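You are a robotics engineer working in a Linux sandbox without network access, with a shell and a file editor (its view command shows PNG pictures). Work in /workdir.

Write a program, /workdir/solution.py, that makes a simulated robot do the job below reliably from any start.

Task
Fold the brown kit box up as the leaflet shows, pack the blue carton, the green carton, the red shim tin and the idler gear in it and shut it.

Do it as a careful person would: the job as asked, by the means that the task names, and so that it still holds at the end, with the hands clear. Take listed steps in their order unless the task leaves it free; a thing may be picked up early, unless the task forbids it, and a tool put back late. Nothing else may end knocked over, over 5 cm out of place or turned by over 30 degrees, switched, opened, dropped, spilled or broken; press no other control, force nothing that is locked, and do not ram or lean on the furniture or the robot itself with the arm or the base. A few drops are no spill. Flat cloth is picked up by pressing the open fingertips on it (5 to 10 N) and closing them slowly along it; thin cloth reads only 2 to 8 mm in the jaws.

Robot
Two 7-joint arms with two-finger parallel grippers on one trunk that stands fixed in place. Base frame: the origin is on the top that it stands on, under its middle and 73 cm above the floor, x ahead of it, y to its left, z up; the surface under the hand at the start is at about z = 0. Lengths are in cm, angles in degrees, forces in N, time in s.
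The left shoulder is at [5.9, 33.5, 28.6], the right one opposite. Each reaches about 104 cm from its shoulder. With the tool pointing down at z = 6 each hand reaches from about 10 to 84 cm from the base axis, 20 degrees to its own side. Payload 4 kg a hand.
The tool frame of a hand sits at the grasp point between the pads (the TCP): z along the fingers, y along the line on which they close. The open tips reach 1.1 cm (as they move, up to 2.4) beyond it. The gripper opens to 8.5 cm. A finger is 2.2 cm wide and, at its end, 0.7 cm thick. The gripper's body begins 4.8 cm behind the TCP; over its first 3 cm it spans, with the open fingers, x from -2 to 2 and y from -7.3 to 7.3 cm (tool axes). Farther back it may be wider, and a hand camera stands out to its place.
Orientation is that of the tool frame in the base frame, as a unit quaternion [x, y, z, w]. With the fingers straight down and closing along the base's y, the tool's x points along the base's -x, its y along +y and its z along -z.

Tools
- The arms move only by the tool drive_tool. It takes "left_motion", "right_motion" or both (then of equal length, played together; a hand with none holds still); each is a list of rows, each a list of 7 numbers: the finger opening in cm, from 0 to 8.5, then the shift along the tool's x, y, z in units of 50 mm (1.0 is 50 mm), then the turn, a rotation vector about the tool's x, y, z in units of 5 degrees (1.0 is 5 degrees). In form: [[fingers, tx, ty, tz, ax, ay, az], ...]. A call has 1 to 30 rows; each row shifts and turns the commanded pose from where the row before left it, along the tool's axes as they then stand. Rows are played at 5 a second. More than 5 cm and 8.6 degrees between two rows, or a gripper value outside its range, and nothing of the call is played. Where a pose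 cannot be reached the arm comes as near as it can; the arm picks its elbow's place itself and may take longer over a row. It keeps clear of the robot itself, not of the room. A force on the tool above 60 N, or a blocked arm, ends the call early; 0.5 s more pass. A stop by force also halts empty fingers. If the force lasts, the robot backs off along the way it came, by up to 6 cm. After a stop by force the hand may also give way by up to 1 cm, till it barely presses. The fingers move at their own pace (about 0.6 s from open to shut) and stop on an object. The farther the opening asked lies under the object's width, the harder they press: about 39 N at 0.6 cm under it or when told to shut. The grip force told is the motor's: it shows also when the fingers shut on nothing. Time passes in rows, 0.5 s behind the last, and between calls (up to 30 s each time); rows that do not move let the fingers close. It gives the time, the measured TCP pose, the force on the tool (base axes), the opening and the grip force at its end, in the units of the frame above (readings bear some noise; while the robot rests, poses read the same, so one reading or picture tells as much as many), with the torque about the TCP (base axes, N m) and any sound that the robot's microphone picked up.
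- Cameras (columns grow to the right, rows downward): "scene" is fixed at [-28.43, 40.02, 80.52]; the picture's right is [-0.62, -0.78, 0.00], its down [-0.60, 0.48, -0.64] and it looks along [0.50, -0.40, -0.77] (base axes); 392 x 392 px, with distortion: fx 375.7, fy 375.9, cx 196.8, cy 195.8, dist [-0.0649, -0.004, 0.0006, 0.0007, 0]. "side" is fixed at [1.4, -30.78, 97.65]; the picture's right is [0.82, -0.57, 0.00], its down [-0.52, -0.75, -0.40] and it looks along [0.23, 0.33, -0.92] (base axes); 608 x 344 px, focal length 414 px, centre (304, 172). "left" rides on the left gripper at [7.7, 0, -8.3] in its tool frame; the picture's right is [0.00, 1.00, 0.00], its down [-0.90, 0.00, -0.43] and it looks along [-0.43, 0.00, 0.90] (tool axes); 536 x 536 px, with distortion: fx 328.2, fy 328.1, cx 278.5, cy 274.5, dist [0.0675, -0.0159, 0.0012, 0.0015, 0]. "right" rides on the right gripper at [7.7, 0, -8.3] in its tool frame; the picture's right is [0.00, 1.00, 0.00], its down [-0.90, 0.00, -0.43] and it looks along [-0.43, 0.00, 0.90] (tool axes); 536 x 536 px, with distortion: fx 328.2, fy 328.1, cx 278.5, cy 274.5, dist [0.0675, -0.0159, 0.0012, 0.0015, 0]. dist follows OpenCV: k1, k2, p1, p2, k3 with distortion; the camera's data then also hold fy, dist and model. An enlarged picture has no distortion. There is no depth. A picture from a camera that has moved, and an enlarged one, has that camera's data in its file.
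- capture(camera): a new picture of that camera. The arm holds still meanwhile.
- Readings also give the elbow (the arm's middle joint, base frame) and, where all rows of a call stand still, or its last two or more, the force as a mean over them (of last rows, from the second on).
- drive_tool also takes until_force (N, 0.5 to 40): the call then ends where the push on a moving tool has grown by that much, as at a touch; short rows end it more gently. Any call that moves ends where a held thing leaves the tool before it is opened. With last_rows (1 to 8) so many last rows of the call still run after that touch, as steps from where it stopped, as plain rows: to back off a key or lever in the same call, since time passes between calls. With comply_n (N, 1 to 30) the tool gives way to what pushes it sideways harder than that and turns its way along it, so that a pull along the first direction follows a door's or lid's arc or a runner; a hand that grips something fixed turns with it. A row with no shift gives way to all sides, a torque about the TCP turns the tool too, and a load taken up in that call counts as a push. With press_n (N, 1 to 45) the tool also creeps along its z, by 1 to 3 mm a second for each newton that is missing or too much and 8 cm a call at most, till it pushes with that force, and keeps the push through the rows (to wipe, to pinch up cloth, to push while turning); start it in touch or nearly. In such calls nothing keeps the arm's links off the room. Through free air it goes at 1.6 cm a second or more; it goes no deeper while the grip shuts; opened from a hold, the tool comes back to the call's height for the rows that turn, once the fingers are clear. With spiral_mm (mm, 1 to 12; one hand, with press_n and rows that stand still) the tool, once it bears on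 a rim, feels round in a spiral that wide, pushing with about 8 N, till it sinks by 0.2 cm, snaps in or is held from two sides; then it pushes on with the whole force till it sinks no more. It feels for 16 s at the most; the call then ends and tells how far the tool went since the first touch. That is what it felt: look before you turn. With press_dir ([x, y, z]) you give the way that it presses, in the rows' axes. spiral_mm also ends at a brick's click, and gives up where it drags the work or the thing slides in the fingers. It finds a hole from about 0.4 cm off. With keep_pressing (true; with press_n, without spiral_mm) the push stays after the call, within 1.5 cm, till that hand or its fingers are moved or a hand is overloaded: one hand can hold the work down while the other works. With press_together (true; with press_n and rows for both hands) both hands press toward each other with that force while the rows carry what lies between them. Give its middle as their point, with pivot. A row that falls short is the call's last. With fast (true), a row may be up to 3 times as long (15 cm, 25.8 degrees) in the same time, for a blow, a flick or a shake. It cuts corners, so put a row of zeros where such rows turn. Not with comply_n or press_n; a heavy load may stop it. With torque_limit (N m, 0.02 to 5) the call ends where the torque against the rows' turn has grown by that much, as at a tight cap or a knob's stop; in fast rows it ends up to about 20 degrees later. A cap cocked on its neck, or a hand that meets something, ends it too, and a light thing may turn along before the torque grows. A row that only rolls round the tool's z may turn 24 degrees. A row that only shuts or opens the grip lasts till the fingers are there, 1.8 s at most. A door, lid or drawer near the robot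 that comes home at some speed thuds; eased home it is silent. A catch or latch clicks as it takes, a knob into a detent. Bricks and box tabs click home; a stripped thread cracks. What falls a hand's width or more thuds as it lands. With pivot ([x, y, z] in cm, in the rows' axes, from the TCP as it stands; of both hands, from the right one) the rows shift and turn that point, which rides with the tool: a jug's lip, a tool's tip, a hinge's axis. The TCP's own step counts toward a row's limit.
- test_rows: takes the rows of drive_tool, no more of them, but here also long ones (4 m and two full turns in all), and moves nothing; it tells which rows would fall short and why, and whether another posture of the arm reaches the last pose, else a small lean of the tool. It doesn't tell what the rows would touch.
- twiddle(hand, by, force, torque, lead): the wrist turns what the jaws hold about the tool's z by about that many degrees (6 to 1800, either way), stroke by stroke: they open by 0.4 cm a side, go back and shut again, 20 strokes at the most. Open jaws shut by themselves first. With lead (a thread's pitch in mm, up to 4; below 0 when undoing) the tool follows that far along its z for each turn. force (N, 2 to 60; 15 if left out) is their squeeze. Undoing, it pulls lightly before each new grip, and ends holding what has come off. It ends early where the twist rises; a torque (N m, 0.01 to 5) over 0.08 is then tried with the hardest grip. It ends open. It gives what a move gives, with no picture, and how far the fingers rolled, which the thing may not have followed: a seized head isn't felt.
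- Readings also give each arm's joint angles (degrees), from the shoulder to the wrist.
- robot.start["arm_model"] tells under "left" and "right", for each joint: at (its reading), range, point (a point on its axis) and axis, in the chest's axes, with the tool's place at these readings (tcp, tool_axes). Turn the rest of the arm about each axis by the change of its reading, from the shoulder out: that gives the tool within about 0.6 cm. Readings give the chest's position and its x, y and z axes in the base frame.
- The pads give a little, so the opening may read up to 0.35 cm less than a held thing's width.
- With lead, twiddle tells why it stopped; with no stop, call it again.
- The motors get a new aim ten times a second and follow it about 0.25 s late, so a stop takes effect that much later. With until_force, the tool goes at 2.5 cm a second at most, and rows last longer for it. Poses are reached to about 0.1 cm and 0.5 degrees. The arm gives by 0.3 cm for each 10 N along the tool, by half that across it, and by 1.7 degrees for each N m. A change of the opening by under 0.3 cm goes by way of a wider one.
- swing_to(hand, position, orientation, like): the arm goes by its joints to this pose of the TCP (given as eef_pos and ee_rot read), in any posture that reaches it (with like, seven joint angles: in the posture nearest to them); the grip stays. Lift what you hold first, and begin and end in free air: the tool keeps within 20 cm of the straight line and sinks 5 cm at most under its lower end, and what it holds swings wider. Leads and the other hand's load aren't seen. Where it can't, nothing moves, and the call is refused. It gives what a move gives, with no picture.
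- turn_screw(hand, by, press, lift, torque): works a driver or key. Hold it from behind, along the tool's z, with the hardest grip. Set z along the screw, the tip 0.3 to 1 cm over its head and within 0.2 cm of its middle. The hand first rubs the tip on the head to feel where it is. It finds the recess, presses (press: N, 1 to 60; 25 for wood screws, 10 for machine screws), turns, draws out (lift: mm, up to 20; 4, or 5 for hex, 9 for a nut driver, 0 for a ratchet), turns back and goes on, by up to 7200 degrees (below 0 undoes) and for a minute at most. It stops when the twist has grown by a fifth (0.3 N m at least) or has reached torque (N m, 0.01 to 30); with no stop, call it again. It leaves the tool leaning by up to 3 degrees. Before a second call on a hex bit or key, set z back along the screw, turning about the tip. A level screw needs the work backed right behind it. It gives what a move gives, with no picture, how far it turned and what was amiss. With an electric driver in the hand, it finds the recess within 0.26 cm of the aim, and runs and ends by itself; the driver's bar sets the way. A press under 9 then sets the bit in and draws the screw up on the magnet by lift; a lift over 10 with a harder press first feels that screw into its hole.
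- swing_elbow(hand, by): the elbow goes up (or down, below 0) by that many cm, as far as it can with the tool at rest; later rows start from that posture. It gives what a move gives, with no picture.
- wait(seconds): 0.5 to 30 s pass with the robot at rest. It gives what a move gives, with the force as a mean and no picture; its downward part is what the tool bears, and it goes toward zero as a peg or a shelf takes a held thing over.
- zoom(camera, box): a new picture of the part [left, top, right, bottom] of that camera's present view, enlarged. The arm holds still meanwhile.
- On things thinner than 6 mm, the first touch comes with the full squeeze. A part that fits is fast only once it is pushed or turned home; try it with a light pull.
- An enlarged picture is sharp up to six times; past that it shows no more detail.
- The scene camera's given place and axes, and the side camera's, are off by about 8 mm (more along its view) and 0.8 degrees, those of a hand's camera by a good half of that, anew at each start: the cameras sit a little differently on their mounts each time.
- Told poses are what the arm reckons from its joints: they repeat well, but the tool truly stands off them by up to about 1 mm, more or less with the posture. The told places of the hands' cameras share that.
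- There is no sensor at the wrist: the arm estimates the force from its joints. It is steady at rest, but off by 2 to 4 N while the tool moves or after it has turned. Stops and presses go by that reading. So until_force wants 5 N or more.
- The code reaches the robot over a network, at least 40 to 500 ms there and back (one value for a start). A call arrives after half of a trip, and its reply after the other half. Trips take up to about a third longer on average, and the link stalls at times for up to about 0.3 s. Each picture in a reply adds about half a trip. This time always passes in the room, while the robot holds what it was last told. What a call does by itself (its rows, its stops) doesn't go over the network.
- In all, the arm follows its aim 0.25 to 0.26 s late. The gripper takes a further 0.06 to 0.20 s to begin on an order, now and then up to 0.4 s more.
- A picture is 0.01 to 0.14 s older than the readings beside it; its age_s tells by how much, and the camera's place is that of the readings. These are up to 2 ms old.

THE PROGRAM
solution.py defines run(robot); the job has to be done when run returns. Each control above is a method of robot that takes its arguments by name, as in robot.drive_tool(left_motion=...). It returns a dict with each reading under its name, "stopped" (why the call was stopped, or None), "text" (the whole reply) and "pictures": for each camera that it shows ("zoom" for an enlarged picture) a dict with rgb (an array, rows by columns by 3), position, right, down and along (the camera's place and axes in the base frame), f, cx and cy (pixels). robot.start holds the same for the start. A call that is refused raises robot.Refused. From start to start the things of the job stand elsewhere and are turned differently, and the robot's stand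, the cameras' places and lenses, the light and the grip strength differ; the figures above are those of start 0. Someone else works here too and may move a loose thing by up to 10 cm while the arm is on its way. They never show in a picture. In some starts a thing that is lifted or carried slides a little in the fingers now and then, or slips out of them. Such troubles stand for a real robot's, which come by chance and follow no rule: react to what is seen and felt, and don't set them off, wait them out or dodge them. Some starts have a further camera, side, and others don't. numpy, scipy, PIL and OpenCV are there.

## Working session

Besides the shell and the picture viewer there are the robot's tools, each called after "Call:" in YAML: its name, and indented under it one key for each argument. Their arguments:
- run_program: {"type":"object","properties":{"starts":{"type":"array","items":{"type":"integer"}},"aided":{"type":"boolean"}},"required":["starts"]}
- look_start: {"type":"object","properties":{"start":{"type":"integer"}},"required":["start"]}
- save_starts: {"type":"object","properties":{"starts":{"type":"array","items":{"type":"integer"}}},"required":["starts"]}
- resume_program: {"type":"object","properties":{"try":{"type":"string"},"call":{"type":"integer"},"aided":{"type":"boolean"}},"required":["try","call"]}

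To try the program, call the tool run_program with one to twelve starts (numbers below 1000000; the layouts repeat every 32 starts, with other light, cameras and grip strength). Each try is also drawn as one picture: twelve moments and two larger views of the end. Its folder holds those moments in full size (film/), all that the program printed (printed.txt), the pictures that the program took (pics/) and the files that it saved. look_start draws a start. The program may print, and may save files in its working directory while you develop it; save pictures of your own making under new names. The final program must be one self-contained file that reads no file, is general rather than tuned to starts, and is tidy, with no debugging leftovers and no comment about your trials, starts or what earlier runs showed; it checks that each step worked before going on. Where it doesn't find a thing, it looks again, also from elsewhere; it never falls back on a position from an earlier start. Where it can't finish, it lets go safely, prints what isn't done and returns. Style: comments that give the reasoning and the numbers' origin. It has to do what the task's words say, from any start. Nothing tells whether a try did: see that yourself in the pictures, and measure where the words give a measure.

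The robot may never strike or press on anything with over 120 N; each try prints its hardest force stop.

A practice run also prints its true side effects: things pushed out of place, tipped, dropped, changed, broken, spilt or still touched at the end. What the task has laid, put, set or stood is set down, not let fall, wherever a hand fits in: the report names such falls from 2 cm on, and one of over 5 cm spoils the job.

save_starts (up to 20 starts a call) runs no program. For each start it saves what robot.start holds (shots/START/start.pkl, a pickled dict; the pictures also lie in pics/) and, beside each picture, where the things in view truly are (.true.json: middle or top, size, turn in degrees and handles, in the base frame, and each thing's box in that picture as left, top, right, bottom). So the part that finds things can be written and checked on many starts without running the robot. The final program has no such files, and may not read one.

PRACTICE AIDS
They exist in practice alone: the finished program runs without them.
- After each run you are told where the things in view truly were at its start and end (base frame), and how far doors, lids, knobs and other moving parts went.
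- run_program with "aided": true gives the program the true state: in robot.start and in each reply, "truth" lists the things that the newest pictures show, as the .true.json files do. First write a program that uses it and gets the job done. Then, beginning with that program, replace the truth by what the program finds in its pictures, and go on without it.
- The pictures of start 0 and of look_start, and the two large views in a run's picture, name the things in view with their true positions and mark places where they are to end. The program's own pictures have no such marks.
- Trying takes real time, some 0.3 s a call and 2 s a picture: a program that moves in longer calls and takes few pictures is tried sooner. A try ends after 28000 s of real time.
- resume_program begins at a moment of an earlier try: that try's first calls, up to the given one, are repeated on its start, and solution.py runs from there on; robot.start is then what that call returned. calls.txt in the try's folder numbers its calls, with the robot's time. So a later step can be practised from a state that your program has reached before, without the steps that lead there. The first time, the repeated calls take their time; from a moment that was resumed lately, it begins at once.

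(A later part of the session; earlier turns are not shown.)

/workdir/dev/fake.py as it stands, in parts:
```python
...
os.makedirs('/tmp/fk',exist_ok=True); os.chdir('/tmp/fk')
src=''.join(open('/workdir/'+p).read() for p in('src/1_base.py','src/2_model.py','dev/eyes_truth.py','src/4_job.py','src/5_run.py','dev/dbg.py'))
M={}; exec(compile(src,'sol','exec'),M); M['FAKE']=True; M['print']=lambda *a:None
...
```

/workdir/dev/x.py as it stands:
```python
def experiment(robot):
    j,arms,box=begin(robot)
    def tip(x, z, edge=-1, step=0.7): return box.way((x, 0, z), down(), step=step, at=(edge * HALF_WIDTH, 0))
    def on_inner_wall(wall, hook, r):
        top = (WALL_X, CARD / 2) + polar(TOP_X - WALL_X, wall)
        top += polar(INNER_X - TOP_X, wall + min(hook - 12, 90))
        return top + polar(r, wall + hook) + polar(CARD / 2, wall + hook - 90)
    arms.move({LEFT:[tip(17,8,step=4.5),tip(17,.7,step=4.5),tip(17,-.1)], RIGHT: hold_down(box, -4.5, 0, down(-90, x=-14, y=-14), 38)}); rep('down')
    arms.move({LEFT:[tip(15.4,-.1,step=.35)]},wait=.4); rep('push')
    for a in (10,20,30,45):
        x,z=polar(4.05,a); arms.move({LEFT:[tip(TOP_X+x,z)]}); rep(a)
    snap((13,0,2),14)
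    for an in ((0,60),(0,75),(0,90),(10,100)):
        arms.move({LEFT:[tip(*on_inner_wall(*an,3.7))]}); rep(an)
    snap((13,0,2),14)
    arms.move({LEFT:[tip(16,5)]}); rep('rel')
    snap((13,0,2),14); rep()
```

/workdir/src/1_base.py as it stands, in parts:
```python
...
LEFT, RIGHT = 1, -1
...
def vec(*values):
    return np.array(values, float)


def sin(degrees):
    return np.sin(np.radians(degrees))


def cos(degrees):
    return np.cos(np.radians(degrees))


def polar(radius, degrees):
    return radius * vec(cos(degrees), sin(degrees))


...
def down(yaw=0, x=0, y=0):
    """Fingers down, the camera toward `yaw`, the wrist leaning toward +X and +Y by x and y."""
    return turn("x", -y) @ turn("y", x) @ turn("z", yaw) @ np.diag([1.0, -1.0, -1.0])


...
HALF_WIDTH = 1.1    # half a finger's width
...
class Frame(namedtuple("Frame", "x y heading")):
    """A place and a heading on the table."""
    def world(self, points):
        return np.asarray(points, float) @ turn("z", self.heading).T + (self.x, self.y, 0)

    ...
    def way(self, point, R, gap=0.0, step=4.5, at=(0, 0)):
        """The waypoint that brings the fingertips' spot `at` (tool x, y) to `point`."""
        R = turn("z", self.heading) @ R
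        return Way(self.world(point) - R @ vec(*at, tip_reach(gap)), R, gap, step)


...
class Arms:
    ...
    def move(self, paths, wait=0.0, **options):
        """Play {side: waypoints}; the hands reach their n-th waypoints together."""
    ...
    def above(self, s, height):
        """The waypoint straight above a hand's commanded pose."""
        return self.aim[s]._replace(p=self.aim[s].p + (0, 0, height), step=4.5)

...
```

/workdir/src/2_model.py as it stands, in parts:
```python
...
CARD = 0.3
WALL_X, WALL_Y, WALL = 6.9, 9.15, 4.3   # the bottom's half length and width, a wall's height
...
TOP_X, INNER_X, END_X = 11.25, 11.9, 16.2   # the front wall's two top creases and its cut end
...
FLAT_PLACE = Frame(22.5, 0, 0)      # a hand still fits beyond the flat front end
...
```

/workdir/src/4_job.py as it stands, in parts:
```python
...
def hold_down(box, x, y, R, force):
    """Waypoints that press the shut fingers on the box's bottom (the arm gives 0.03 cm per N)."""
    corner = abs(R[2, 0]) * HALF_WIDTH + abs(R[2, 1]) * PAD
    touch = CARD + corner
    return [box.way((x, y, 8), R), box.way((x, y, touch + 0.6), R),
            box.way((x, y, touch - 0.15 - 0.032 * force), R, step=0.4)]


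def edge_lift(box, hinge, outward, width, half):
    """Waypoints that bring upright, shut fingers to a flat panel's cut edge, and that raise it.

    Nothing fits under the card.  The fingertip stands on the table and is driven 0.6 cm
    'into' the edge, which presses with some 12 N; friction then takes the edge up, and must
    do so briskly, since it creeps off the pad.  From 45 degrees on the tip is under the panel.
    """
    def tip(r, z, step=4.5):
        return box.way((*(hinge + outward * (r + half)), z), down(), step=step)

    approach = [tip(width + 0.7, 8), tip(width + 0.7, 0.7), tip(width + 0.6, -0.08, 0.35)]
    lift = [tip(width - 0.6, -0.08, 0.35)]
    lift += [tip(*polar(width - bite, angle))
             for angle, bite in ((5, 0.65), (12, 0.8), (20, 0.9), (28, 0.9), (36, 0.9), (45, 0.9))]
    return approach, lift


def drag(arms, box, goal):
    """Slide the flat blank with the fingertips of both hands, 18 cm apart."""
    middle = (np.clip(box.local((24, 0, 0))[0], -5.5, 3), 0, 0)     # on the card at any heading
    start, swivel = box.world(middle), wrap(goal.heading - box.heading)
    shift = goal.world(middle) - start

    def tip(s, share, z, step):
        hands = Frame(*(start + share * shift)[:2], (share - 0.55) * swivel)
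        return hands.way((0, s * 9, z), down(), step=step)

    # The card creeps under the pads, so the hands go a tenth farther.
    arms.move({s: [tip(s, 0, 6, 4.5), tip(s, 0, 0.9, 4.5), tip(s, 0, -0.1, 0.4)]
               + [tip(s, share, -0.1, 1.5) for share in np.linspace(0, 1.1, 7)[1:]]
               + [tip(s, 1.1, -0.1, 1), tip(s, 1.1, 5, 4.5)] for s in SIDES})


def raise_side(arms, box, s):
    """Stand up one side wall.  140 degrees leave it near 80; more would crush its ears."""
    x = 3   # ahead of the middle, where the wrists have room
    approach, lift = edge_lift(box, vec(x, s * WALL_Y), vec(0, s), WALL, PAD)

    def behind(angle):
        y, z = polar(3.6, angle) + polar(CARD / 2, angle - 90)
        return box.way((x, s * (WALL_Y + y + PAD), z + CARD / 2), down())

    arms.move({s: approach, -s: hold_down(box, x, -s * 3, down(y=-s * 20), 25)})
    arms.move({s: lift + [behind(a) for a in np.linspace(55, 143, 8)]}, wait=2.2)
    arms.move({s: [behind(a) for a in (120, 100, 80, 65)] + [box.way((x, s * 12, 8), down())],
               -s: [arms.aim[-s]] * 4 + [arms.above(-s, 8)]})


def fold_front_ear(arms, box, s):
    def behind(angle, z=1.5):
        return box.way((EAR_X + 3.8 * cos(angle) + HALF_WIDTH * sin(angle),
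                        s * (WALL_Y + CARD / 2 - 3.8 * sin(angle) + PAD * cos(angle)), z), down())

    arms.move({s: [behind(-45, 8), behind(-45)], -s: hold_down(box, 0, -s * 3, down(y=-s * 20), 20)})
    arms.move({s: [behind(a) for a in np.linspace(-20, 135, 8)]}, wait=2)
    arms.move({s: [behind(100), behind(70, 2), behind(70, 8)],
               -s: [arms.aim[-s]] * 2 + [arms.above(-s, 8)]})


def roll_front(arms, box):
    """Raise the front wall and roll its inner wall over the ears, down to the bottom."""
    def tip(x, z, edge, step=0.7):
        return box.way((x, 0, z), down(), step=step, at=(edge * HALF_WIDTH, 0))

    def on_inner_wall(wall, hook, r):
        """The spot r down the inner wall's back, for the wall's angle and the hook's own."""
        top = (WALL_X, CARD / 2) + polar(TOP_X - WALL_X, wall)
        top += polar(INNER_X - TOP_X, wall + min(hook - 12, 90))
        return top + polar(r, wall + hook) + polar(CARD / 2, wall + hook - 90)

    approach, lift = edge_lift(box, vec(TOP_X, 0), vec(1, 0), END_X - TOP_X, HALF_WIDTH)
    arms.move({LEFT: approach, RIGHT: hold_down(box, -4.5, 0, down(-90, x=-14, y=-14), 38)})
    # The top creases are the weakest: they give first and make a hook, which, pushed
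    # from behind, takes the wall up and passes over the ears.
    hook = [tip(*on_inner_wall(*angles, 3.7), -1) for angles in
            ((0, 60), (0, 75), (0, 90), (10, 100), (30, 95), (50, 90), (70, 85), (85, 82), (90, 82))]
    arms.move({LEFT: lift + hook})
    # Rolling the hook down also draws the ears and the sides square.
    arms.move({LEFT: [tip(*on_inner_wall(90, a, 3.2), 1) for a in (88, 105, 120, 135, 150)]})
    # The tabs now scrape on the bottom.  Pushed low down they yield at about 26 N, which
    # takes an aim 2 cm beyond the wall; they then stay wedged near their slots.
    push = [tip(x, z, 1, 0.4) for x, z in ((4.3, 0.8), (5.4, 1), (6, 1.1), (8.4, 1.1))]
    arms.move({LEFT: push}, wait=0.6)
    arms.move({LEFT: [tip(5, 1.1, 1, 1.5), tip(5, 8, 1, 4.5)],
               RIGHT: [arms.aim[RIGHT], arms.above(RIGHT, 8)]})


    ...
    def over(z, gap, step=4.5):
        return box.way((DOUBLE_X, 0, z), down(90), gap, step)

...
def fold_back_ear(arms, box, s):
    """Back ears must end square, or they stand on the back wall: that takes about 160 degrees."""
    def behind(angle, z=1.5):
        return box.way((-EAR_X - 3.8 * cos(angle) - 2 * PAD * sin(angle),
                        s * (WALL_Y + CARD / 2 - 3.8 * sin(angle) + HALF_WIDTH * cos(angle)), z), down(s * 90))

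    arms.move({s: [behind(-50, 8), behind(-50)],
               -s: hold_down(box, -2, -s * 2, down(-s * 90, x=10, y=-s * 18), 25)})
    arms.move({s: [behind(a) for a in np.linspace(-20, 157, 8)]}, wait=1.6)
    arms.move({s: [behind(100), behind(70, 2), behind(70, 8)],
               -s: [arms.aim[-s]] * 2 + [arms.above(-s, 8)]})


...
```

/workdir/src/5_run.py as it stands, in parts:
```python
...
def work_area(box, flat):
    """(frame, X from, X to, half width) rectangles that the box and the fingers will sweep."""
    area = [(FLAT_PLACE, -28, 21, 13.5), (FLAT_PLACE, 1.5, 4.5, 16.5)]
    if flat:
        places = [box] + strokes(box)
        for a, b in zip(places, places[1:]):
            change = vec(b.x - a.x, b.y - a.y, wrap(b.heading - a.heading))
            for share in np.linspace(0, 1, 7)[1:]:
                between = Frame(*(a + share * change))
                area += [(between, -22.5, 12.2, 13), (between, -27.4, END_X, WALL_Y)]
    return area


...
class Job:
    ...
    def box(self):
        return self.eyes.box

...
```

Call:
resume_program:
  try: "039_start16"
  call: 59
  aided: true

```text
start 16: the program ran to its end; ended at 165 s after 17 calls; force stops 0; side effects: kit box is still touched; picture: runs/042_start16/film.png
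truly, at the start (base frame, cm): brown kit box middle [21.2, -3.4, 0.2], turned 92.0 degrees; blue carton middle [28.7, -37.3, 1.0], turned -131.0 degrees; brown kit box inside top [21.0, -3.4, 0.3], turned 92.0 degrees; green carton middle [0.4, -21.8, 0.9], turned 123.0 degrees; red shim tin middle [3.5, 22.0, 0.9], turned 160.0 degrees; idler gear middle [14.3, 16.0, 0.9], turned 162.0 degrees; brown kit box right front ear middle [30.2, 8.2, 0.2], turned to -0.0 degrees (shut 90.0, open 0.0); brown kit box inner wall middle [35.2, -3.0, 0.2], turned to -0.0 degrees (shut 90.0, open 0.0); brown kit box wall top middle [32.8, -3.1, 0.2], turned to -0.0 degrees (shut 90.0, open 0.0); brown kit box front wall middle [30.3, -3.1, 0.2], turned to -0.0 degrees (shut 90.0, open 0.0); brown kit box left front ear middle [30.8, -14.4, 0.2], turned to -0.0 degrees (shut 90.0, open 0.0); brown kit box left side middle [21.5, -14.7, 0.2], turned to 0.0 degrees (shut 90.0, open 0.0); brown kit box right side middle [20.9, 7.9, 0.2], turned to 0.0 degrees (shut 90.0, open 0.0); brown kit box left back ear middle [12.5, -14.9, 0.2], turned to 0.0 degrees (shut 90.0, open 0.0)
truly, at the end (base frame, cm): brown kit box middle [22.2, -0.2, 0.1], turned 90.0 degrees; blue carton middle [28.7, -37.3, 1.0], turned -131.0 degrees; brown kit box inside top [22.0, -0.2, 0.3], turned 90.0 degrees; green carton middle [0.4, -21.8, 0.9], turned 123.0 degrees; red shim tin middle [3.5, 22.0, 0.9], turned 160.0 degrees; idler gear middle [14.3, 16.0, 0.9], turned 162.0 degrees; brown kit box back wall middle [13.1, -0.3, 0.1], turned to 0.2 degrees (shut 90.0, open 0.0); brown kit box inner wall middle [35.4, -0.2, 2.1], turned to 0.9 degrees (shut 90.0, open 0.0); brown kit box wall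 top middle [33.7, -0.2, 0.4], turned to 43.0 degrees (shut 90.0, open 0.0); brown kit box left back ear middle [13.2, -10.1, 2.2], turned to -0.9 degrees (shut 90.0, open 0.0); brown kit box left side middle [22.2, -10.0, 2.2], turned to 73.1 degrees (shut 90.0, open 0.0); brown kit box front wall middle [31.3, -0.2, 0.2], turned to 0.1 degrees (shut 90.0, open 0.0); brown kit box right back ear middle [13.2, 9.5, 2.2], turned to -1.0 degrees (shut 90.0, open 0.0); brown kit box right side middle [22.2, 9.5, 2.2], turned to 73.1 degrees (shut 90.0, open 0.0); brown kit box lid middle [4.6, -0.3, 0.2], turned to -0.0 degrees (shut 90.0, open 0.0); brown kit box left front ear middle [29.5, -7.5, 3.0], turned to 75.8 degrees (shut 90.0, open 0.0)
truly, parts that move: brown kit box right front ear turns from 90 (shut) to 0 (open) degrees: -0 at the start, -1 to 139.5 on the way, 76.8 at the end; brown kit box inner wall turns from 90 (shut) to 0 (open) degrees: -0 at the start, -0 to 14.4 on the way, 0.9 at the end; brown kit box wall top turns from 90 (shut) to 0 (open) degrees: -0 at the start, -0 to 84.4 on the way, 43 at the end; brown kit box front wall turns from 90 (shut) to 0 (open) degrees: -0 at the start, -0.1 to 10.7 on the way, 0.1 at the end; brown kit box left front ear turns from 90 (shut) to 0 (open) degrees: -0 at the start, -4.1 to 137.9 on the way, 75.8 at the end; brown kit box left side turns from 90 (shut) to 0 (open) degrees: 0 at the start, 0 to 136.4 on the way, 73.1 at the end; brown kit box right side turns from 90 (shut) to 0 (open) degrees: 0 at the start, 0 to 74.8 on the way, 73.1 at the end; brown kit box left back ear turns from 90 (shut) to 0 (open) degrees: 0 at the start, -4.1 to 0.2 on the way, -0.9 at the end
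```

```bash
cd /workdir && ./lg; ./vw 3 330
```

```text
/workdir/runs/042_start16
23:51:43
#1 t147 down l[18.23,0.03,-0.02]F[-1,0,2]g0.0 r[-4.47,-0.01,0.51]F[-1,-6,32]g0.0 [22.3,-0.3,0] s+=73 fe+=77 s-=73 fe-=76
#2 t150 push l[17.03,0.08,0.01]F[5,1,1]g0.0 r[-4.47,-0.01,0.51]F[-2,-6,33]g0.0 [22.3,-0.3,0] 
#3 t151 10 l[16.99,0.05,0.85]F[7,1,-0]g0.0 r[-4.48,0,0.51]F[-2,-6,33]g0.0 [22.3,-0.3,0] front=4 top=2 inner=2
#4 t152 20 l[16.89,0.08,1.57]F[8,0,1]g0.0 r[-4.49,0,0.51]F[-2,-6,32]g0.0 [22.2,-0.3,0] front=6 top=5 inner=4
#5 t153 30 l[16.68,0.09,2.26]F[8,0,2]g0.0 r[-4.5,0.01,0.51]F[-3,-6,32]g0.0 [22.2,-0.3,0] front=8 top=8 inner=7
#6 t154 45 l[16.22,0.08,3.26]F[10,1,2]g0.0 r[-4.51,0.02,0.51]F[-3,-6,32]g0.0 [22.2,-0.3,0] top=14 inner=13
#9 t157 (0, 60) l[15.65,0.08,4.08]F[8,1,4]g0.0 r[-4.52,0.03,0.48]F[-3,-6,32]g0.0 [22.2,-0.3,0] front=11 top=21
#10 t158 (0, 75) l[14.33,0.05,4.53]F[4,-0,3]g0.0 r[-4.52,0.03,0.48]F[-3,-6,32]g0.0 [22.2,-0.3,0] front=3 top=49 inner=14
#11 t159 (0, 90) l[12.98,0.05,4.7]F[2,2,2]g0.0 r[-4.52,0.03,0.48]F[-3,-5,32]g0.0 [22.2,-0.3,0] front=-0 top=71
#12 t160 (10, 100) l[11.37,0.03,5.13]F[2,2,2]g0.0 r[-4.52,0.04,0.48]F[-3,-5,32]g0.0 [22.2,-0.3,0] front=10 top=84 inner=10
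#15 t164 rel l[17.23,0.08,4.97]F[-1,1,-0]g0.0 r[-4.52,0.04,0.48]F[-3,-5,32]g0.0 [22.2,-0.2,0] front=0 top=43 inner=1
#17 t164  l[17.23,0.08,4.97]F[-1,1,-0]g0.0 r[-4.52,0.04,0.48]F[-3,-5,32]g0.0 [22.2,-0.2,0] 
#17 t164 end [22.2,-0.2,0] 
wall 191
76 164.7 s zoom
```

View /workdir/v/a.png

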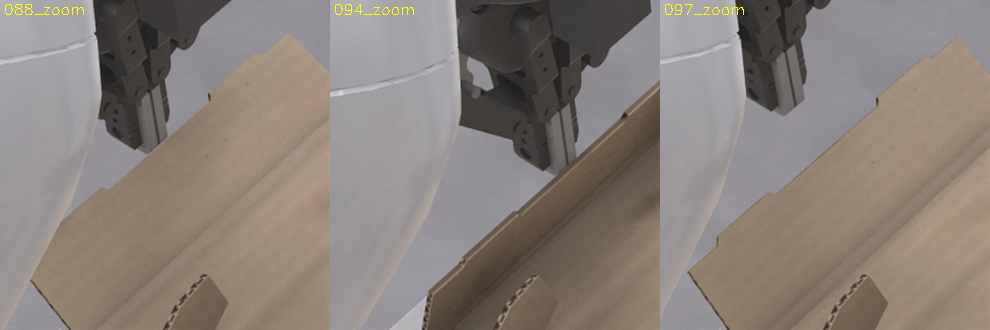

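```bash
cd /workdir && python3 - <<'EOF'
import re
s=open('src/4_job.py').read()
a=s.index('def edge_lift'); b=s.index('def drag')
s=s[:a]+'''def pushing(panel, x, z, step=0.7):
    """Upright, shut fingers whose narrow side faces the panel frame's -X, its low corner at (x, z)."""
    return panel.way((x, 0, z), down(), step=step, at=(-HALF_WIDTH, 0))


def stand_up(arms, s, panel, width, holding):
    """Stand a flat panel upright.  Its frame lies on its crease, with X toward its cut edge.

    Nothing fits under the card.  So the fingertip stands on the table and aims 1.2 cm into
    the edge, which presses with some 10 N, and friction takes the edge up.  Let go, the
    panel keeps a slope, and the second pass gets the tip well behind it.
    """
    arms.move({s: [pushing(panel, width + 0.7, 8, 4.5), pushing(panel, width + 0.7, 0.7, 4.5),
                   pushing(panel, width + 0.7, -0.1, 0.4), pushing(panel, width - 1.2, -0.1, 0.5)],
               -s: holding}, wait=0.2)
    first = [polar(width - 1.1, a) for a in (5, 12, 20, 30, 40, 50, 62, 75)]
    second = [((width - 0.3) * cos(a) + CARD / 2, max(width * sin(a) - 1.2, 0.1)) for a in range(10, 91, 10)]
    arms.move({s: [pushing(panel, *p, 1) for p in first]
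               + [pushing(panel, *p, 2) for p in (polar(width + 0.4, 50), (width + 0.6, 2), (width + 0.6, 0.1))]
               + [pushing(panel, *p, 1) for p in second]})


'''+s[b:]
a=s.index('def raise_side'); b=s.index('def fold_front_ear')
s=s[:a]+'''def raise_side(arms, box, s):
    """Stand up one side wall.

    It must rest above 80 degrees, or its front ear stands too high for the front wall to
    roll over.  That takes a bend of about 150, against the ears, which splay meanwhile.
    """
    x = 2   # ahead of the middle, where the wrists have room
    side = Frame(*box.world((x, s * WALL_Y, 0))[:2], box.heading + s * 90)

    def behind(angle, step=0.7):
        return pushing(side, *(polar(3.3, angle) + polar(CARD / 2, angle - 90) + (0, CARD / 2)), step)

    stand_up(arms, s, side, WALL, hold_down(box, x, -s * 4, down(-s * 60, y=-s * 15), 25))
    arms.move({s: [behind(a) for a in np.linspace(100, 168, 7)]}, wait=3)
    arms.move({s: [behind(a, 2) for a in (135, 105, 75)] + [pushing(side, 2, 8, 4.5)],
               -s: [arms.aim[-s]] * 3 + [arms.above(-s, 8)]})


'''+s[b:]
s=s.replace('''[behind(-45, 8), behind(-45)], -s: hold_down(box, 0, -s * 3, down(y=-s * 20), 20)})
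    arms.move({s: [behind(a) for a in np.linspace(-20, 135, 8)]}, wait=2)''','''[behind(-60, 8), behind(-60)], -s: hold_down(box, 0, -s * 4, down(-s * 60, y=-s * 15), 20)})
    arms.move({s: [behind(a) for a in np.linspace(-30, 142, 9)]}, wait=2)''')
s=s.replace('[behind(-50, 8), behind(-50)]','[behind(-65, 8), behind(-65)]').replace('np.linspace(-20, 157, 8)','np.linspace(-35, 157, 9)')
a=s.index('    approach, lift = edge_lift(box, vec(TOP_X'); b=s.index('    # Rolling the hook')
s=s[:a]+'''    stand_up(arms, LEFT, Frame(*box.world((TOP_X, 0, 0))[:2], box.heading), END_X - TOP_X,
             hold_down(box, -5.3, 0, down(-90, x=-14, y=-14), 38))
    # The top creases give first and make a hook, which, pushed from behind, takes the
    # wall up and passes over the ears.
    arms.move({LEFT: [tip(*on_inner_wall(*angles, 3.1), -1) for angles in
                      ((10, 90), (30, 88), (50, 86), (70, 83), (85, 80), (90, 80))]})
'''+s[b:]
open('src/4_job.py','w').write(s)
s=open('src/5_run.py').read()
s=s.replace("(FLAT_PLACE, 1.5, 4.5, 16.5)","(FLAT_PLACE, 0.5, 3.5, 17.2)")
open('src/5_run.py','w').write(s)
EOF
sed -n '/^def roll_front/,/^def pinch_front/p' src/4_job.py; echo 'VERBOSE={"roll_front","lock_front"}' > dev/x.py; ./mk truth dev/x.py
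```

```text
def roll_front(arms, box):
    """Raise the front wall and roll its inner wall over the ears, down to the bottom."""
    def tip(x, z, edge, step=0.7):
        return box.way((x, 0, z), down(), step=step, at=(edge * HALF_WIDTH, 0))

    def on_inner_wall(wall, hook, r):
        """The spot r down the inner wall's back, for the wall's angle and the hook's own."""
        top = (WALL_X, CARD / 2) + polar(TOP_X - WALL_X, wall)
        top += polar(INNER_X - TOP_X, wall + min(hook - 12, 90))
        return top + polar(r, wall + hook) + polar(CARD / 2, wall + hook - 90)

    stand_up(arms, LEFT, Frame(*box.world((TOP_X, 0, 0))[:2], box.heading), END_X - TOP_X,
             hold_down(box, -5.3, 0, down(-90, x=-14, y=-14), 38))
    # The top creases give first and make a hook, which, pushed from behind, takes the
    # wall up and passes over the ears.
    arms.move({LEFT: [tip(*on_inner_wall(*angles, 3.1), -1) for angles in
                      ((10, 90), (30, 88), (50, 86), (70, 83), (85, 80), (90, 80))]})
    # Rolling the hook down also draws the ears and the sides square.
    arms.move({LEFT: [tip(*on_inner_wall(90, a, 3.2), 1) for a in (88, 105, 120, 135, 150)]})
    # The tabs now scrape on the bottom.  Pushed low down they yield at about 26 N, which
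    # takes an aim 2 cm beyond the wall; they then stay wedged near their slots.
    push = [tip(x, z, 1, 0.4) for x, z in ((4.3, 0.8), (5.4, 1), (6, 1.1), (8.4, 1.1))]
    arms.move({LEFT: push}, wait=0.6)
    arms.move({LEFT: [tip(5, 1.1, 1, 1.5), tip(5, 8, 1, 4.5)],
               RIGHT: [arms.aim[RIGHT], arms.above(RIGHT, 8)]})


def pinch_front(arms, box, s, y=0.0, lean=0.0):
```

Call:
run_program:
  starts: [31,16,0,21]
  aided: true

```text
start 31: the program ran to its end; ended at 233 s after 106 calls; force stops 0; side effects: none; picture: runs/043_start31/film.png
truly, at the start (base frame, cm): brown kit box middle [25.8, 4.0, 0.2], turned 92.0 degrees; blue carton middle [17.8, -17.1, 1.0], turned 82.0 degrees; brown kit box inside top [25.6, 4.0, 0.3], turned 92.0 degrees; green carton middle [8.0, -22.8, 0.9], turned -4.0 degrees; red shim tin middle [28.8, 34.9, 0.9], turned 161.0 degrees; idler gear middle [22.3, 24.4, 0.9], turned -35.0 degrees; brown kit box left front ear middle [35.5, -6.9, 0.2], turned to -0.0 degrees (shut 90.0, open 0.0); brown kit box wall top middle [37.3, 4.5, 0.2], turned to -0.0 degrees (shut 90.0, open 0.0); brown kit box front wall middle [34.9, 4.4, 0.2], turned to -0.0 degrees (shut 90.0, open 0.0); brown kit box inner wall middle [39.8, 4.6, 0.2], turned to -0.0 degrees (shut 90.0, open 0.0); brown kit box left side middle [26.2, -7.3, 0.2], turned to 0.0 degrees (shut 90.0, open 0.0); brown kit box right front ear middle [34.6, 15.7, 0.2], turned to -0.0 degrees (shut 90.0, open 0.0); brown kit box left back ear middle [17.2, -7.6, 0.2], turned to 0.0 degrees (shut 90.0, open 0.0); brown kit box back wall middle [16.7, 3.7, 0.2], turned to -0.0 degrees (shut 90.0, open 0.0); brown kit box right side middle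 [25.4, 15.4, 0.2], turned to 0.0 degrees (shut 90.0, open 0.0); brown kit box right back ear middle [16.4, 15.0, 0.2], turned to 0.0 degrees (shut 90.0, open 0.0)
truly, at the end (base frame, cm): brown kit box middle [17.8, 0.9, 0.2], turned 91.0 degrees; blue carton middle [17.8, -17.1, 1.0], turned 82.0 degrees; brown kit box inside top [17.7, 0.9, 0.3], turned 91.0 degrees; green carton middle [8.0, -22.8, 0.9], turned -4.0 degrees; red shim tin middle [28.8, 34.9, 0.9], turned 161.0 degrees; idler gear middle [22.3, 24.4, 0.9], turned -35.0 degrees; brown kit box right front ear middle [24.6, 7.9, 2.7], turned to 83.5 degrees (shut 90.0, open 0.0); brown kit box left front ear middle [24.9, -5.8, 2.7], turned to 82.1 degrees (shut 90.0, open 0.0); brown kit box inner wall middle [28.3, 1.1, 3.6], turned to 76.6 degrees (shut 90.0, open 0.0); brown kit box right side middle [17.6, 10.4, 2.3], turned to 81.3 degrees (shut 90.0, open 0.0); brown kit box left side middle [18.1, -8.6, 2.3], turned to 79.8 degrees (shut 90.0, open 0.0); brown kit box wall top middle [29.2, 1.1, 1.6], turned to 29.1 degrees (shut 90.0, open 0.0); brown kit box front wall middle [26.8, 1.1, 0.7], turned to 15.6 degrees (shut 90.0, open 0.0); brown kit box left back ear middle [9.5, -10.1, 2.0], turned to -33.0 degrees (shut 90.0, open 0.0); brown kit box right back ear middle [9.0, 11.5, 2.1], turned to -33.0 degrees (shut 90.0, open 0.0); brown kit box back wall middle [8.8, 0.7, 0.2], turned to -0.1 degrees (shut 90.0, open 0.0)
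truly, parts that move: brown kit box left front ear turns from 90 (shut) to 0 (open) degrees: -0 at the start, -69.1 to 149.4 on the way, 82.1 at the end; brown kit box wall top turns from 90 (shut) to 0 (open) degrees: -0 at the start, -0 to 57.7 on the way, 29.1 at the end; brown kit box front wall turns from 90 (shut) to 0 (open) degrees: -0 at the start, -0 to 91.8 on the way, 15.6 at the end; brown kit box inner wall turns from 90 (shut) to 0 (open) degrees: -0 at the start, -0 to 132.6 on the way, 76.6 at the end; brown kit box left side turns from 90 (shut) to 0 (open) degrees: 0 at the start, 0 to 157.9 on the way, 79.8 at the end; brown kit box right front ear turns from 90 (shut) to 0 (open) degrees: -0 at the start, -69 to 152.2 on the way, 83.5 at the end; brown kit box left back ear turns from 90 (shut) to 0 (open) degrees: 0 at the start, -69 to 0.2 on the way, -33 at the end; brown kit box back wall turns from 90 (shut) to 0 (open) degrees: -0 at the start, -2.9 to 1 on the way, -0.1 at the end

start 16: the program ran to its end; ended at 465 s after 215 calls; force stops 0; side effects: none; picture: runs/043_start16/film.png
truly, at the start (base frame, cm): brown kit box middle [21.2, -3.4, 0.2], turned 92.0 degrees; blue carton middle [28.7, -37.3, 1.0], turned -131.0 degrees; brown kit box inside top [21.0, -3.4, 0.3], turned 92.0 degrees; green carton middle [0.4, -21.8, 0.9], turned 123.0 degrees; red shim tin middle [3.5, 22.0, 0.9], turned 160.0 degrees; idler gear middle [14.3, 16.0, 0.9], turned 162.0 degrees; brown kit box right front ear middle [30.2, 8.2, 0.2], turned to -0.0 degrees (shut 90.0, open 0.0); brown kit box inner wall middle [35.2, -3.0, 0.2], turned to -0.0 degrees (shut 90.0, open 0.0); brown kit box wall top middle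 [32.8, -3.1, 0.2], turned to -0.0 degrees (shut 90.0, open 0.0); brown kit box front wall middle [30.3, -3.1, 0.2], turned to -0.0 degrees (shut 90.0, open 0.0); brown kit box left front ear middle [30.8, -14.4, 0.2], turned to -0.0 degrees (shut 90.0, open 0.0); brown kit box left side middle [21.5, -14.7, 0.2], turned to 0.0 degrees (shut 90.0, open 0.0); brown kit box right side middle [20.9, 7.9, 0.2], turned to 0.0 degrees (shut 90.0, open 0.0); brown kit box left back ear middle [12.5, -14.9, 0.2], turned to 0.0 degrees (shut 90.0, open 0.0)
truly, at the end (base frame, cm): brown kit box middle [30.6, -2.0, 0.2], turned 103.0 degrees; blue carton middle [32.3, 2.3, 1.3], turned -77.0 degrees; brown kit box inside top [30.4, -2.0, 0.3], turned 103.0 degrees; green carton middle [27.0, 0.9, 1.2], turned 110.0 degrees; red shim tin middle [28.4, -6.4, 1.2], turned -157.0 degrees; idler gear middle [33.8, -5.1, 1.2], turned 145.0 degrees; brown kit box right front ear middle [35.6, 5.8, 2.3], turned to 89.6 degrees (shut 90.0, open 0.0); brown kit box left lid wing middle [32.0, -10.5, 2.6], turned to 92.8 degrees (shut 90.0, open 0.0); brown kit box left side middle [32.6, -10.9, 2.3], turned to 89.4 degrees (shut 90.0, open 0.0); brown kit box wall top middle [37.0, -0.5, 4.5], turned to 76.1 degrees (shut 90.0, open 0.0); brown kit box left front ear middle [38.4, -6.8, 2.3], turned to 89.6 degrees (shut 90.0, open 0.0); brown kit box right side middle [28.6, 7.0, 2.3], turned to 89.4 degrees (shut 90.0, open 0.0); brown kit box right lid wing middle [28.3, 6.3, 2.7], turned to 95.4 degrees (shut 90.0, open 0.0); brown kit box inner wall middle [36.7, -0.6, 2.5], turned to 102.7 degrees (shut 90.0, open 0.0); brown kit box front wall middle [37.4, -0.5, 2.3], turned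 to 89.5 degrees (shut 90.0, open 0.0); brown kit box lid flap middle [36.2, -0.7, 2.4], turned to 85.1 degrees (shut 90.0, open 0.0)
truly, parts that move: brown kit box right front ear turns from 90 (shut) to 0 (open) degrees: -0 at the start, -69.9 to 149.4 on the way, 89.6 at the end; brown kit box inner wall turns from 90 (shut) to 0 (open) degrees: -0 at the start, -0 to 108.5 on the way, 102.7 at the end; brown kit box wall top turns from 90 (shut) to 0 (open) degrees: -0 at the start, -0 to 80.6 on the way, 76.1 at the end; brown kit box front wall turns from 90 (shut) to 0 (open) degrees: -0 at the start, -0 to 91.8 on the way, 89.5 at the end; brown kit box left front ear turns from 90 (shut) to 0 (open) degrees: -0 at the start, -65.9 to 149.6 on the way, 89.6 at the end; brown kit box left side turns from 90 (shut) to 0 (open) degrees: 0 at the start, 0 to 156.9 on the way, 89.4 at the end; brown kit box right side turns from 90 (shut) to 0 (open) degrees: 0 at the start, 0 to 158.1 on the way, 89.4 at the end; brown kit box left back ear turns from 90 (shut) to 0 (open) degrees: 0 at the start, -65.8 to 162.8 on the way, 89.7 at the end

start 0: the program ran to its end; ended at 213 s after 105 calls; force stops 0; side effects: none; picture: runs/043_start0/film.png
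truly, at the start (base frame, cm): brown kit box middle [15.1, -2.5, 0.2], turned -106.0 degrees; blue carton middle [5.7, 23.5, 1.0], turned -67.0 degrees; brown kit box inside top [15.2, -2.5, 0.3], turned -106.0 degrees; green carton middle [17.5, 19.4, 0.9], turned 111.0 degrees; red shim tin middle [20.4, -21.4, 0.9], turned 103.0 degrees; idler gear middle [30.2, -24.5, 0.9], turned -14.0 degrees; leaflet middle [53.7, -2.6, 13.3], turned -88.0 degrees; brown kit box lid flap middle [39.8, -9.6, 0.2], turned to 0.0 degrees (shut 90.0, open 0.0); brown kit box left lid wing middle [35.1, 2.4, 0.2], turned to 0.0 degrees (shut 90.0, open 0.0); brown kit box right lid wing middle [29.4, -17.4, 0.2], turned to 0.0 degrees (shut 90.0, open 0.0); brown kit box lid middle [32.0, -7.4, 0.2], turned to -0.0 degrees (shut 90.0, open 0.0); brown kit box left back ear middle [26.9, 5.9, 0.2], turned to 0.0 degrees (shut 90.0, open 0.0); brown kit box right back ear middle [20.6, -15.8, 0.2], turned to 0.0 degrees (shut 90.0, open 0.0); brown kit box back wall middle [23.8, -5.0, 0.2], turned to -0.0 degrees (shut 90.0, open 0.0); brown kit box left side middle [18.2, 8.4, 0.2], turned to 0.0 degrees (shut 90.0, open 0.0)
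truly, at the end (base frame, cm): brown kit box middle [22.1, 4.4, 0.2], turned 143.0 degrees; blue carton middle [5.7, 23.5, 1.0], turned -67.0 degrees; brown kit box inside top [22.0, 4.2, 0.3], turned 143.0 degrees; green carton middle [30.0, 28.0, 0.9], turned 90.0 degrees; red shim tin middle [22.0, -31.1, 0.9], turned 137.0 degrees; idler gear middle [30.2, -24.5, 0.9], turned -14.0 degrees; brown kit box inner wall middle [30.6, 15.5, 0.2], turned to -0.0 degrees (shut 90.0, open 0.0); brown kit box left back ear middle [25.7, -9.6, 0.2], turned to 0.6 degrees (shut 90.0, open 0.0); brown kit box wall top middle [29.1, 13.6, 0.2], turned to -0.0 degrees (shut 90.0, open 0.0); brown kit box front wall middle [27.6, 11.6, 0.2], turned to 0.1 degrees (shut 90.0, open 0.0); brown kit box left side middle [31.1, -2.5, 0.2], turned to 0.4 degrees (shut 90.0, open 0.0); brown kit box right front ear middle [18.8, 18.6, 0.2], turned to 0.1 degrees (shut 90.0, open 0.0); brown kit box left lid wing middle [19.5, -16.1, 0.2], turned to 0.5 degrees (shut 90.0, open 0.0); brown kit box back wall middle [16.6, -2.8, 0.2], turned to -0.0 degrees (shut 90.0, open 0.0); brown kit box left front ear middle [36.7, 4.9, 0.2], turned to 0.0 degrees (shut 90.0, open 0.0); leaflet middle [53.7, -2.6, 13.3], turned -88.0 degrees
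truly, parts that move: brown kit box lid flap turns from 90 (shut) to 0 (open) degrees: 0 at the start, 0 to 0.1 on the way, 0.1 at the end; brown kit box left lid wing turns from 90 (shut) to 0 (open) degrees: 0 at the start, 0 to 0.5 on the way, 0.5 at the end; brown kit box right lid wing turns from 90 (shut) to 0 (open) degrees: 0 at the start, 0 to 0.6 on the way, 0.6 at the end; brown kit box lid turns from 90 (shut) to 0 (open) degrees: -0 at the start, -0 to 0.1 on the way, -0 at the end; brown kit box left back ear turns from 90 (shut) to 0 (open) degrees: 0 at the start, 0 to 0.6 on the way, 0.6 at the end; brown kit box right back ear turns from 90 (shut) to 0 (open) degrees: 0 at the start, 0 to 0.2 on the way, 0.2 at the end; brown kit box back wall turns from 90 (shut) to 0 (open) degrees: -0 at the start, -0 to -0 on the way, -0 at the end; brown kit box left side turns from 90 (shut) to 0 (open) degrees: 0 at the start, 0 to 0.4 on the way, 0.4 at the end

start 21: the program ran to its end; ended at 258 s after 116 calls; force stops 0; side effects: none; picture: runs/043_start21/film.png
truly, at the start (base frame, cm): brown kit box middle [18.8, -0.8, 0.2], turned 73.0 degrees; blue carton middle [31.4, -21.3, 1.0], turned -91.0 degrees; brown kit box inside top [18.6, -0.7, 0.3], turned 73.0 degrees; green carton middle [26.8, -28.9, 0.9], turned -34.0 degrees; red shim tin middle [29.7, 21.4, 0.9], turned -155.0 degrees; idler gear middle [22.7, 30.9, 0.9], turned 160.0 degrees; brown kit box right front ear middle [31.0, 7.2, 0.2], turned to -0.0 degrees (shut 90.0, open 0.0); brown kit box inner wall middle [32.2, -5.0, 0.2], turned to 0.0 degrees (shut 90.0, open 0.0); brown kit box left front ear middle [24.3, -14.3, 0.2], turned to -0.0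 degrees (shut 90.0, open 0.0); brown kit box wall top middle [29.8, -4.2, 0.2], turned to -0.0 degrees (shut 90.0, open 0.0); brown kit box front wall middle [27.5, -3.5, 0.2], turned to -0.0 degrees (shut 90.0, open 0.0); brown kit box right side middle [22.2, 10.0, 0.2], turned to 0.0 degrees (shut 90.0, open 0.0); brown kit box left side middle [15.4, -11.6, 0.2], turned to 0.0 degrees (shut 90.0, open 0.0)
truly, at the end (base frame, cm): brown kit box middle [16.6, -0.2, 0.2], turned 91.0 degrees; blue carton middle [31.4, -21.3, 1.0], turned -91.0 degrees; brown kit box inside top [16.4, -0.2, 0.3], turned 91.0 degrees; green carton middle [26.8, -28.9, 0.9], turned -34.0 degrees; red shim tin middle [29.7, 21.4, 0.9], turned -155.0 degrees; idler gear middle [22.7, 30.9, 0.9], turned 160.0 degrees; brown kit box right front ear middle [23.4, 6.8, 2.8], turned to 82.1 degrees (shut 90.0, open 0.0); brown kit box left front ear middle [23.6, -7.0, 2.8], turned to 82.0 degrees (shut 90.0, open 0.0); brown kit box inner wall middle [27.0, -0.1, 3.6], turned to 74.2 degrees (shut 90.0, open 0.0); brown kit box left side middle [16.6, -9.7, 2.3], turned to 79.7 degrees (shut 90.0, open 0.0); brown kit box right side middle [16.5, 9.4, 2.3], turned to 79.0 degrees (shut 90.0, open 0.0); brown kit box wall top middle [27.9, 0.0, 1.5], turned to 32.4 degrees (shut 90.0, open 0.0); brown kit box front wall middle [25.6, -0.1, 0.7], turned to 14.9 degrees (shut 90.0, open 0.0); brown kit box left back ear middle [8.1, -11.2, 2.0], turned to -35.3 degrees (shut 90.0, open 0.0); brown kit box right back ear middle [7.8, 10.6, 2.0], turned to -31.9 degrees (shut 90.0, open 0.0); brown kit box back wall middle [7.5, -0.2, 0.2], turned to -0.2 degrees (shut 90.0, open 0.0)
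truly, parts that move: brown kit box right front ear turns from 90 (shut) to 0 (open) degrees: -0 at the start, -68.2 to 149.6 on the way, 82.1 at the end; brown kit box inner wall turns from 90 (shut) to 0 (open) degrees: 0 at the start, 0 to 129.2 on the way, 74.2 at the end; brown kit box left front ear turns from 90 (shut) to 0 (open) degrees: -0 at the start, -72.4 to 149.2 on the way, 82 at the end; brown kit box wall top turns from 90 (shut) to 0 (open) degrees: -0 at the start, -0 to 59.9 on the way, 32.4 at the end; brown kit box front wall turns from 90 (shut) to 0 (open) degrees: -0 at the start, -0 to 91.7 on the way, 14.9 at the end; brown kit box right side turns from 90 (shut) to 0 (open) degrees: 0 at the start, 0 to 157.6 on the way, 79 at the end; brown kit box left side turns from 90 (shut) to 0 (open) degrees: 0 at the start, 0 to 158.9 on the way, 79.7 at the end; brown kit box right back ear turns from 90 (shut) to 0 (open) degrees: 0 at the start, -68.1 to 0.2 on the way, -31.9 at the end
```

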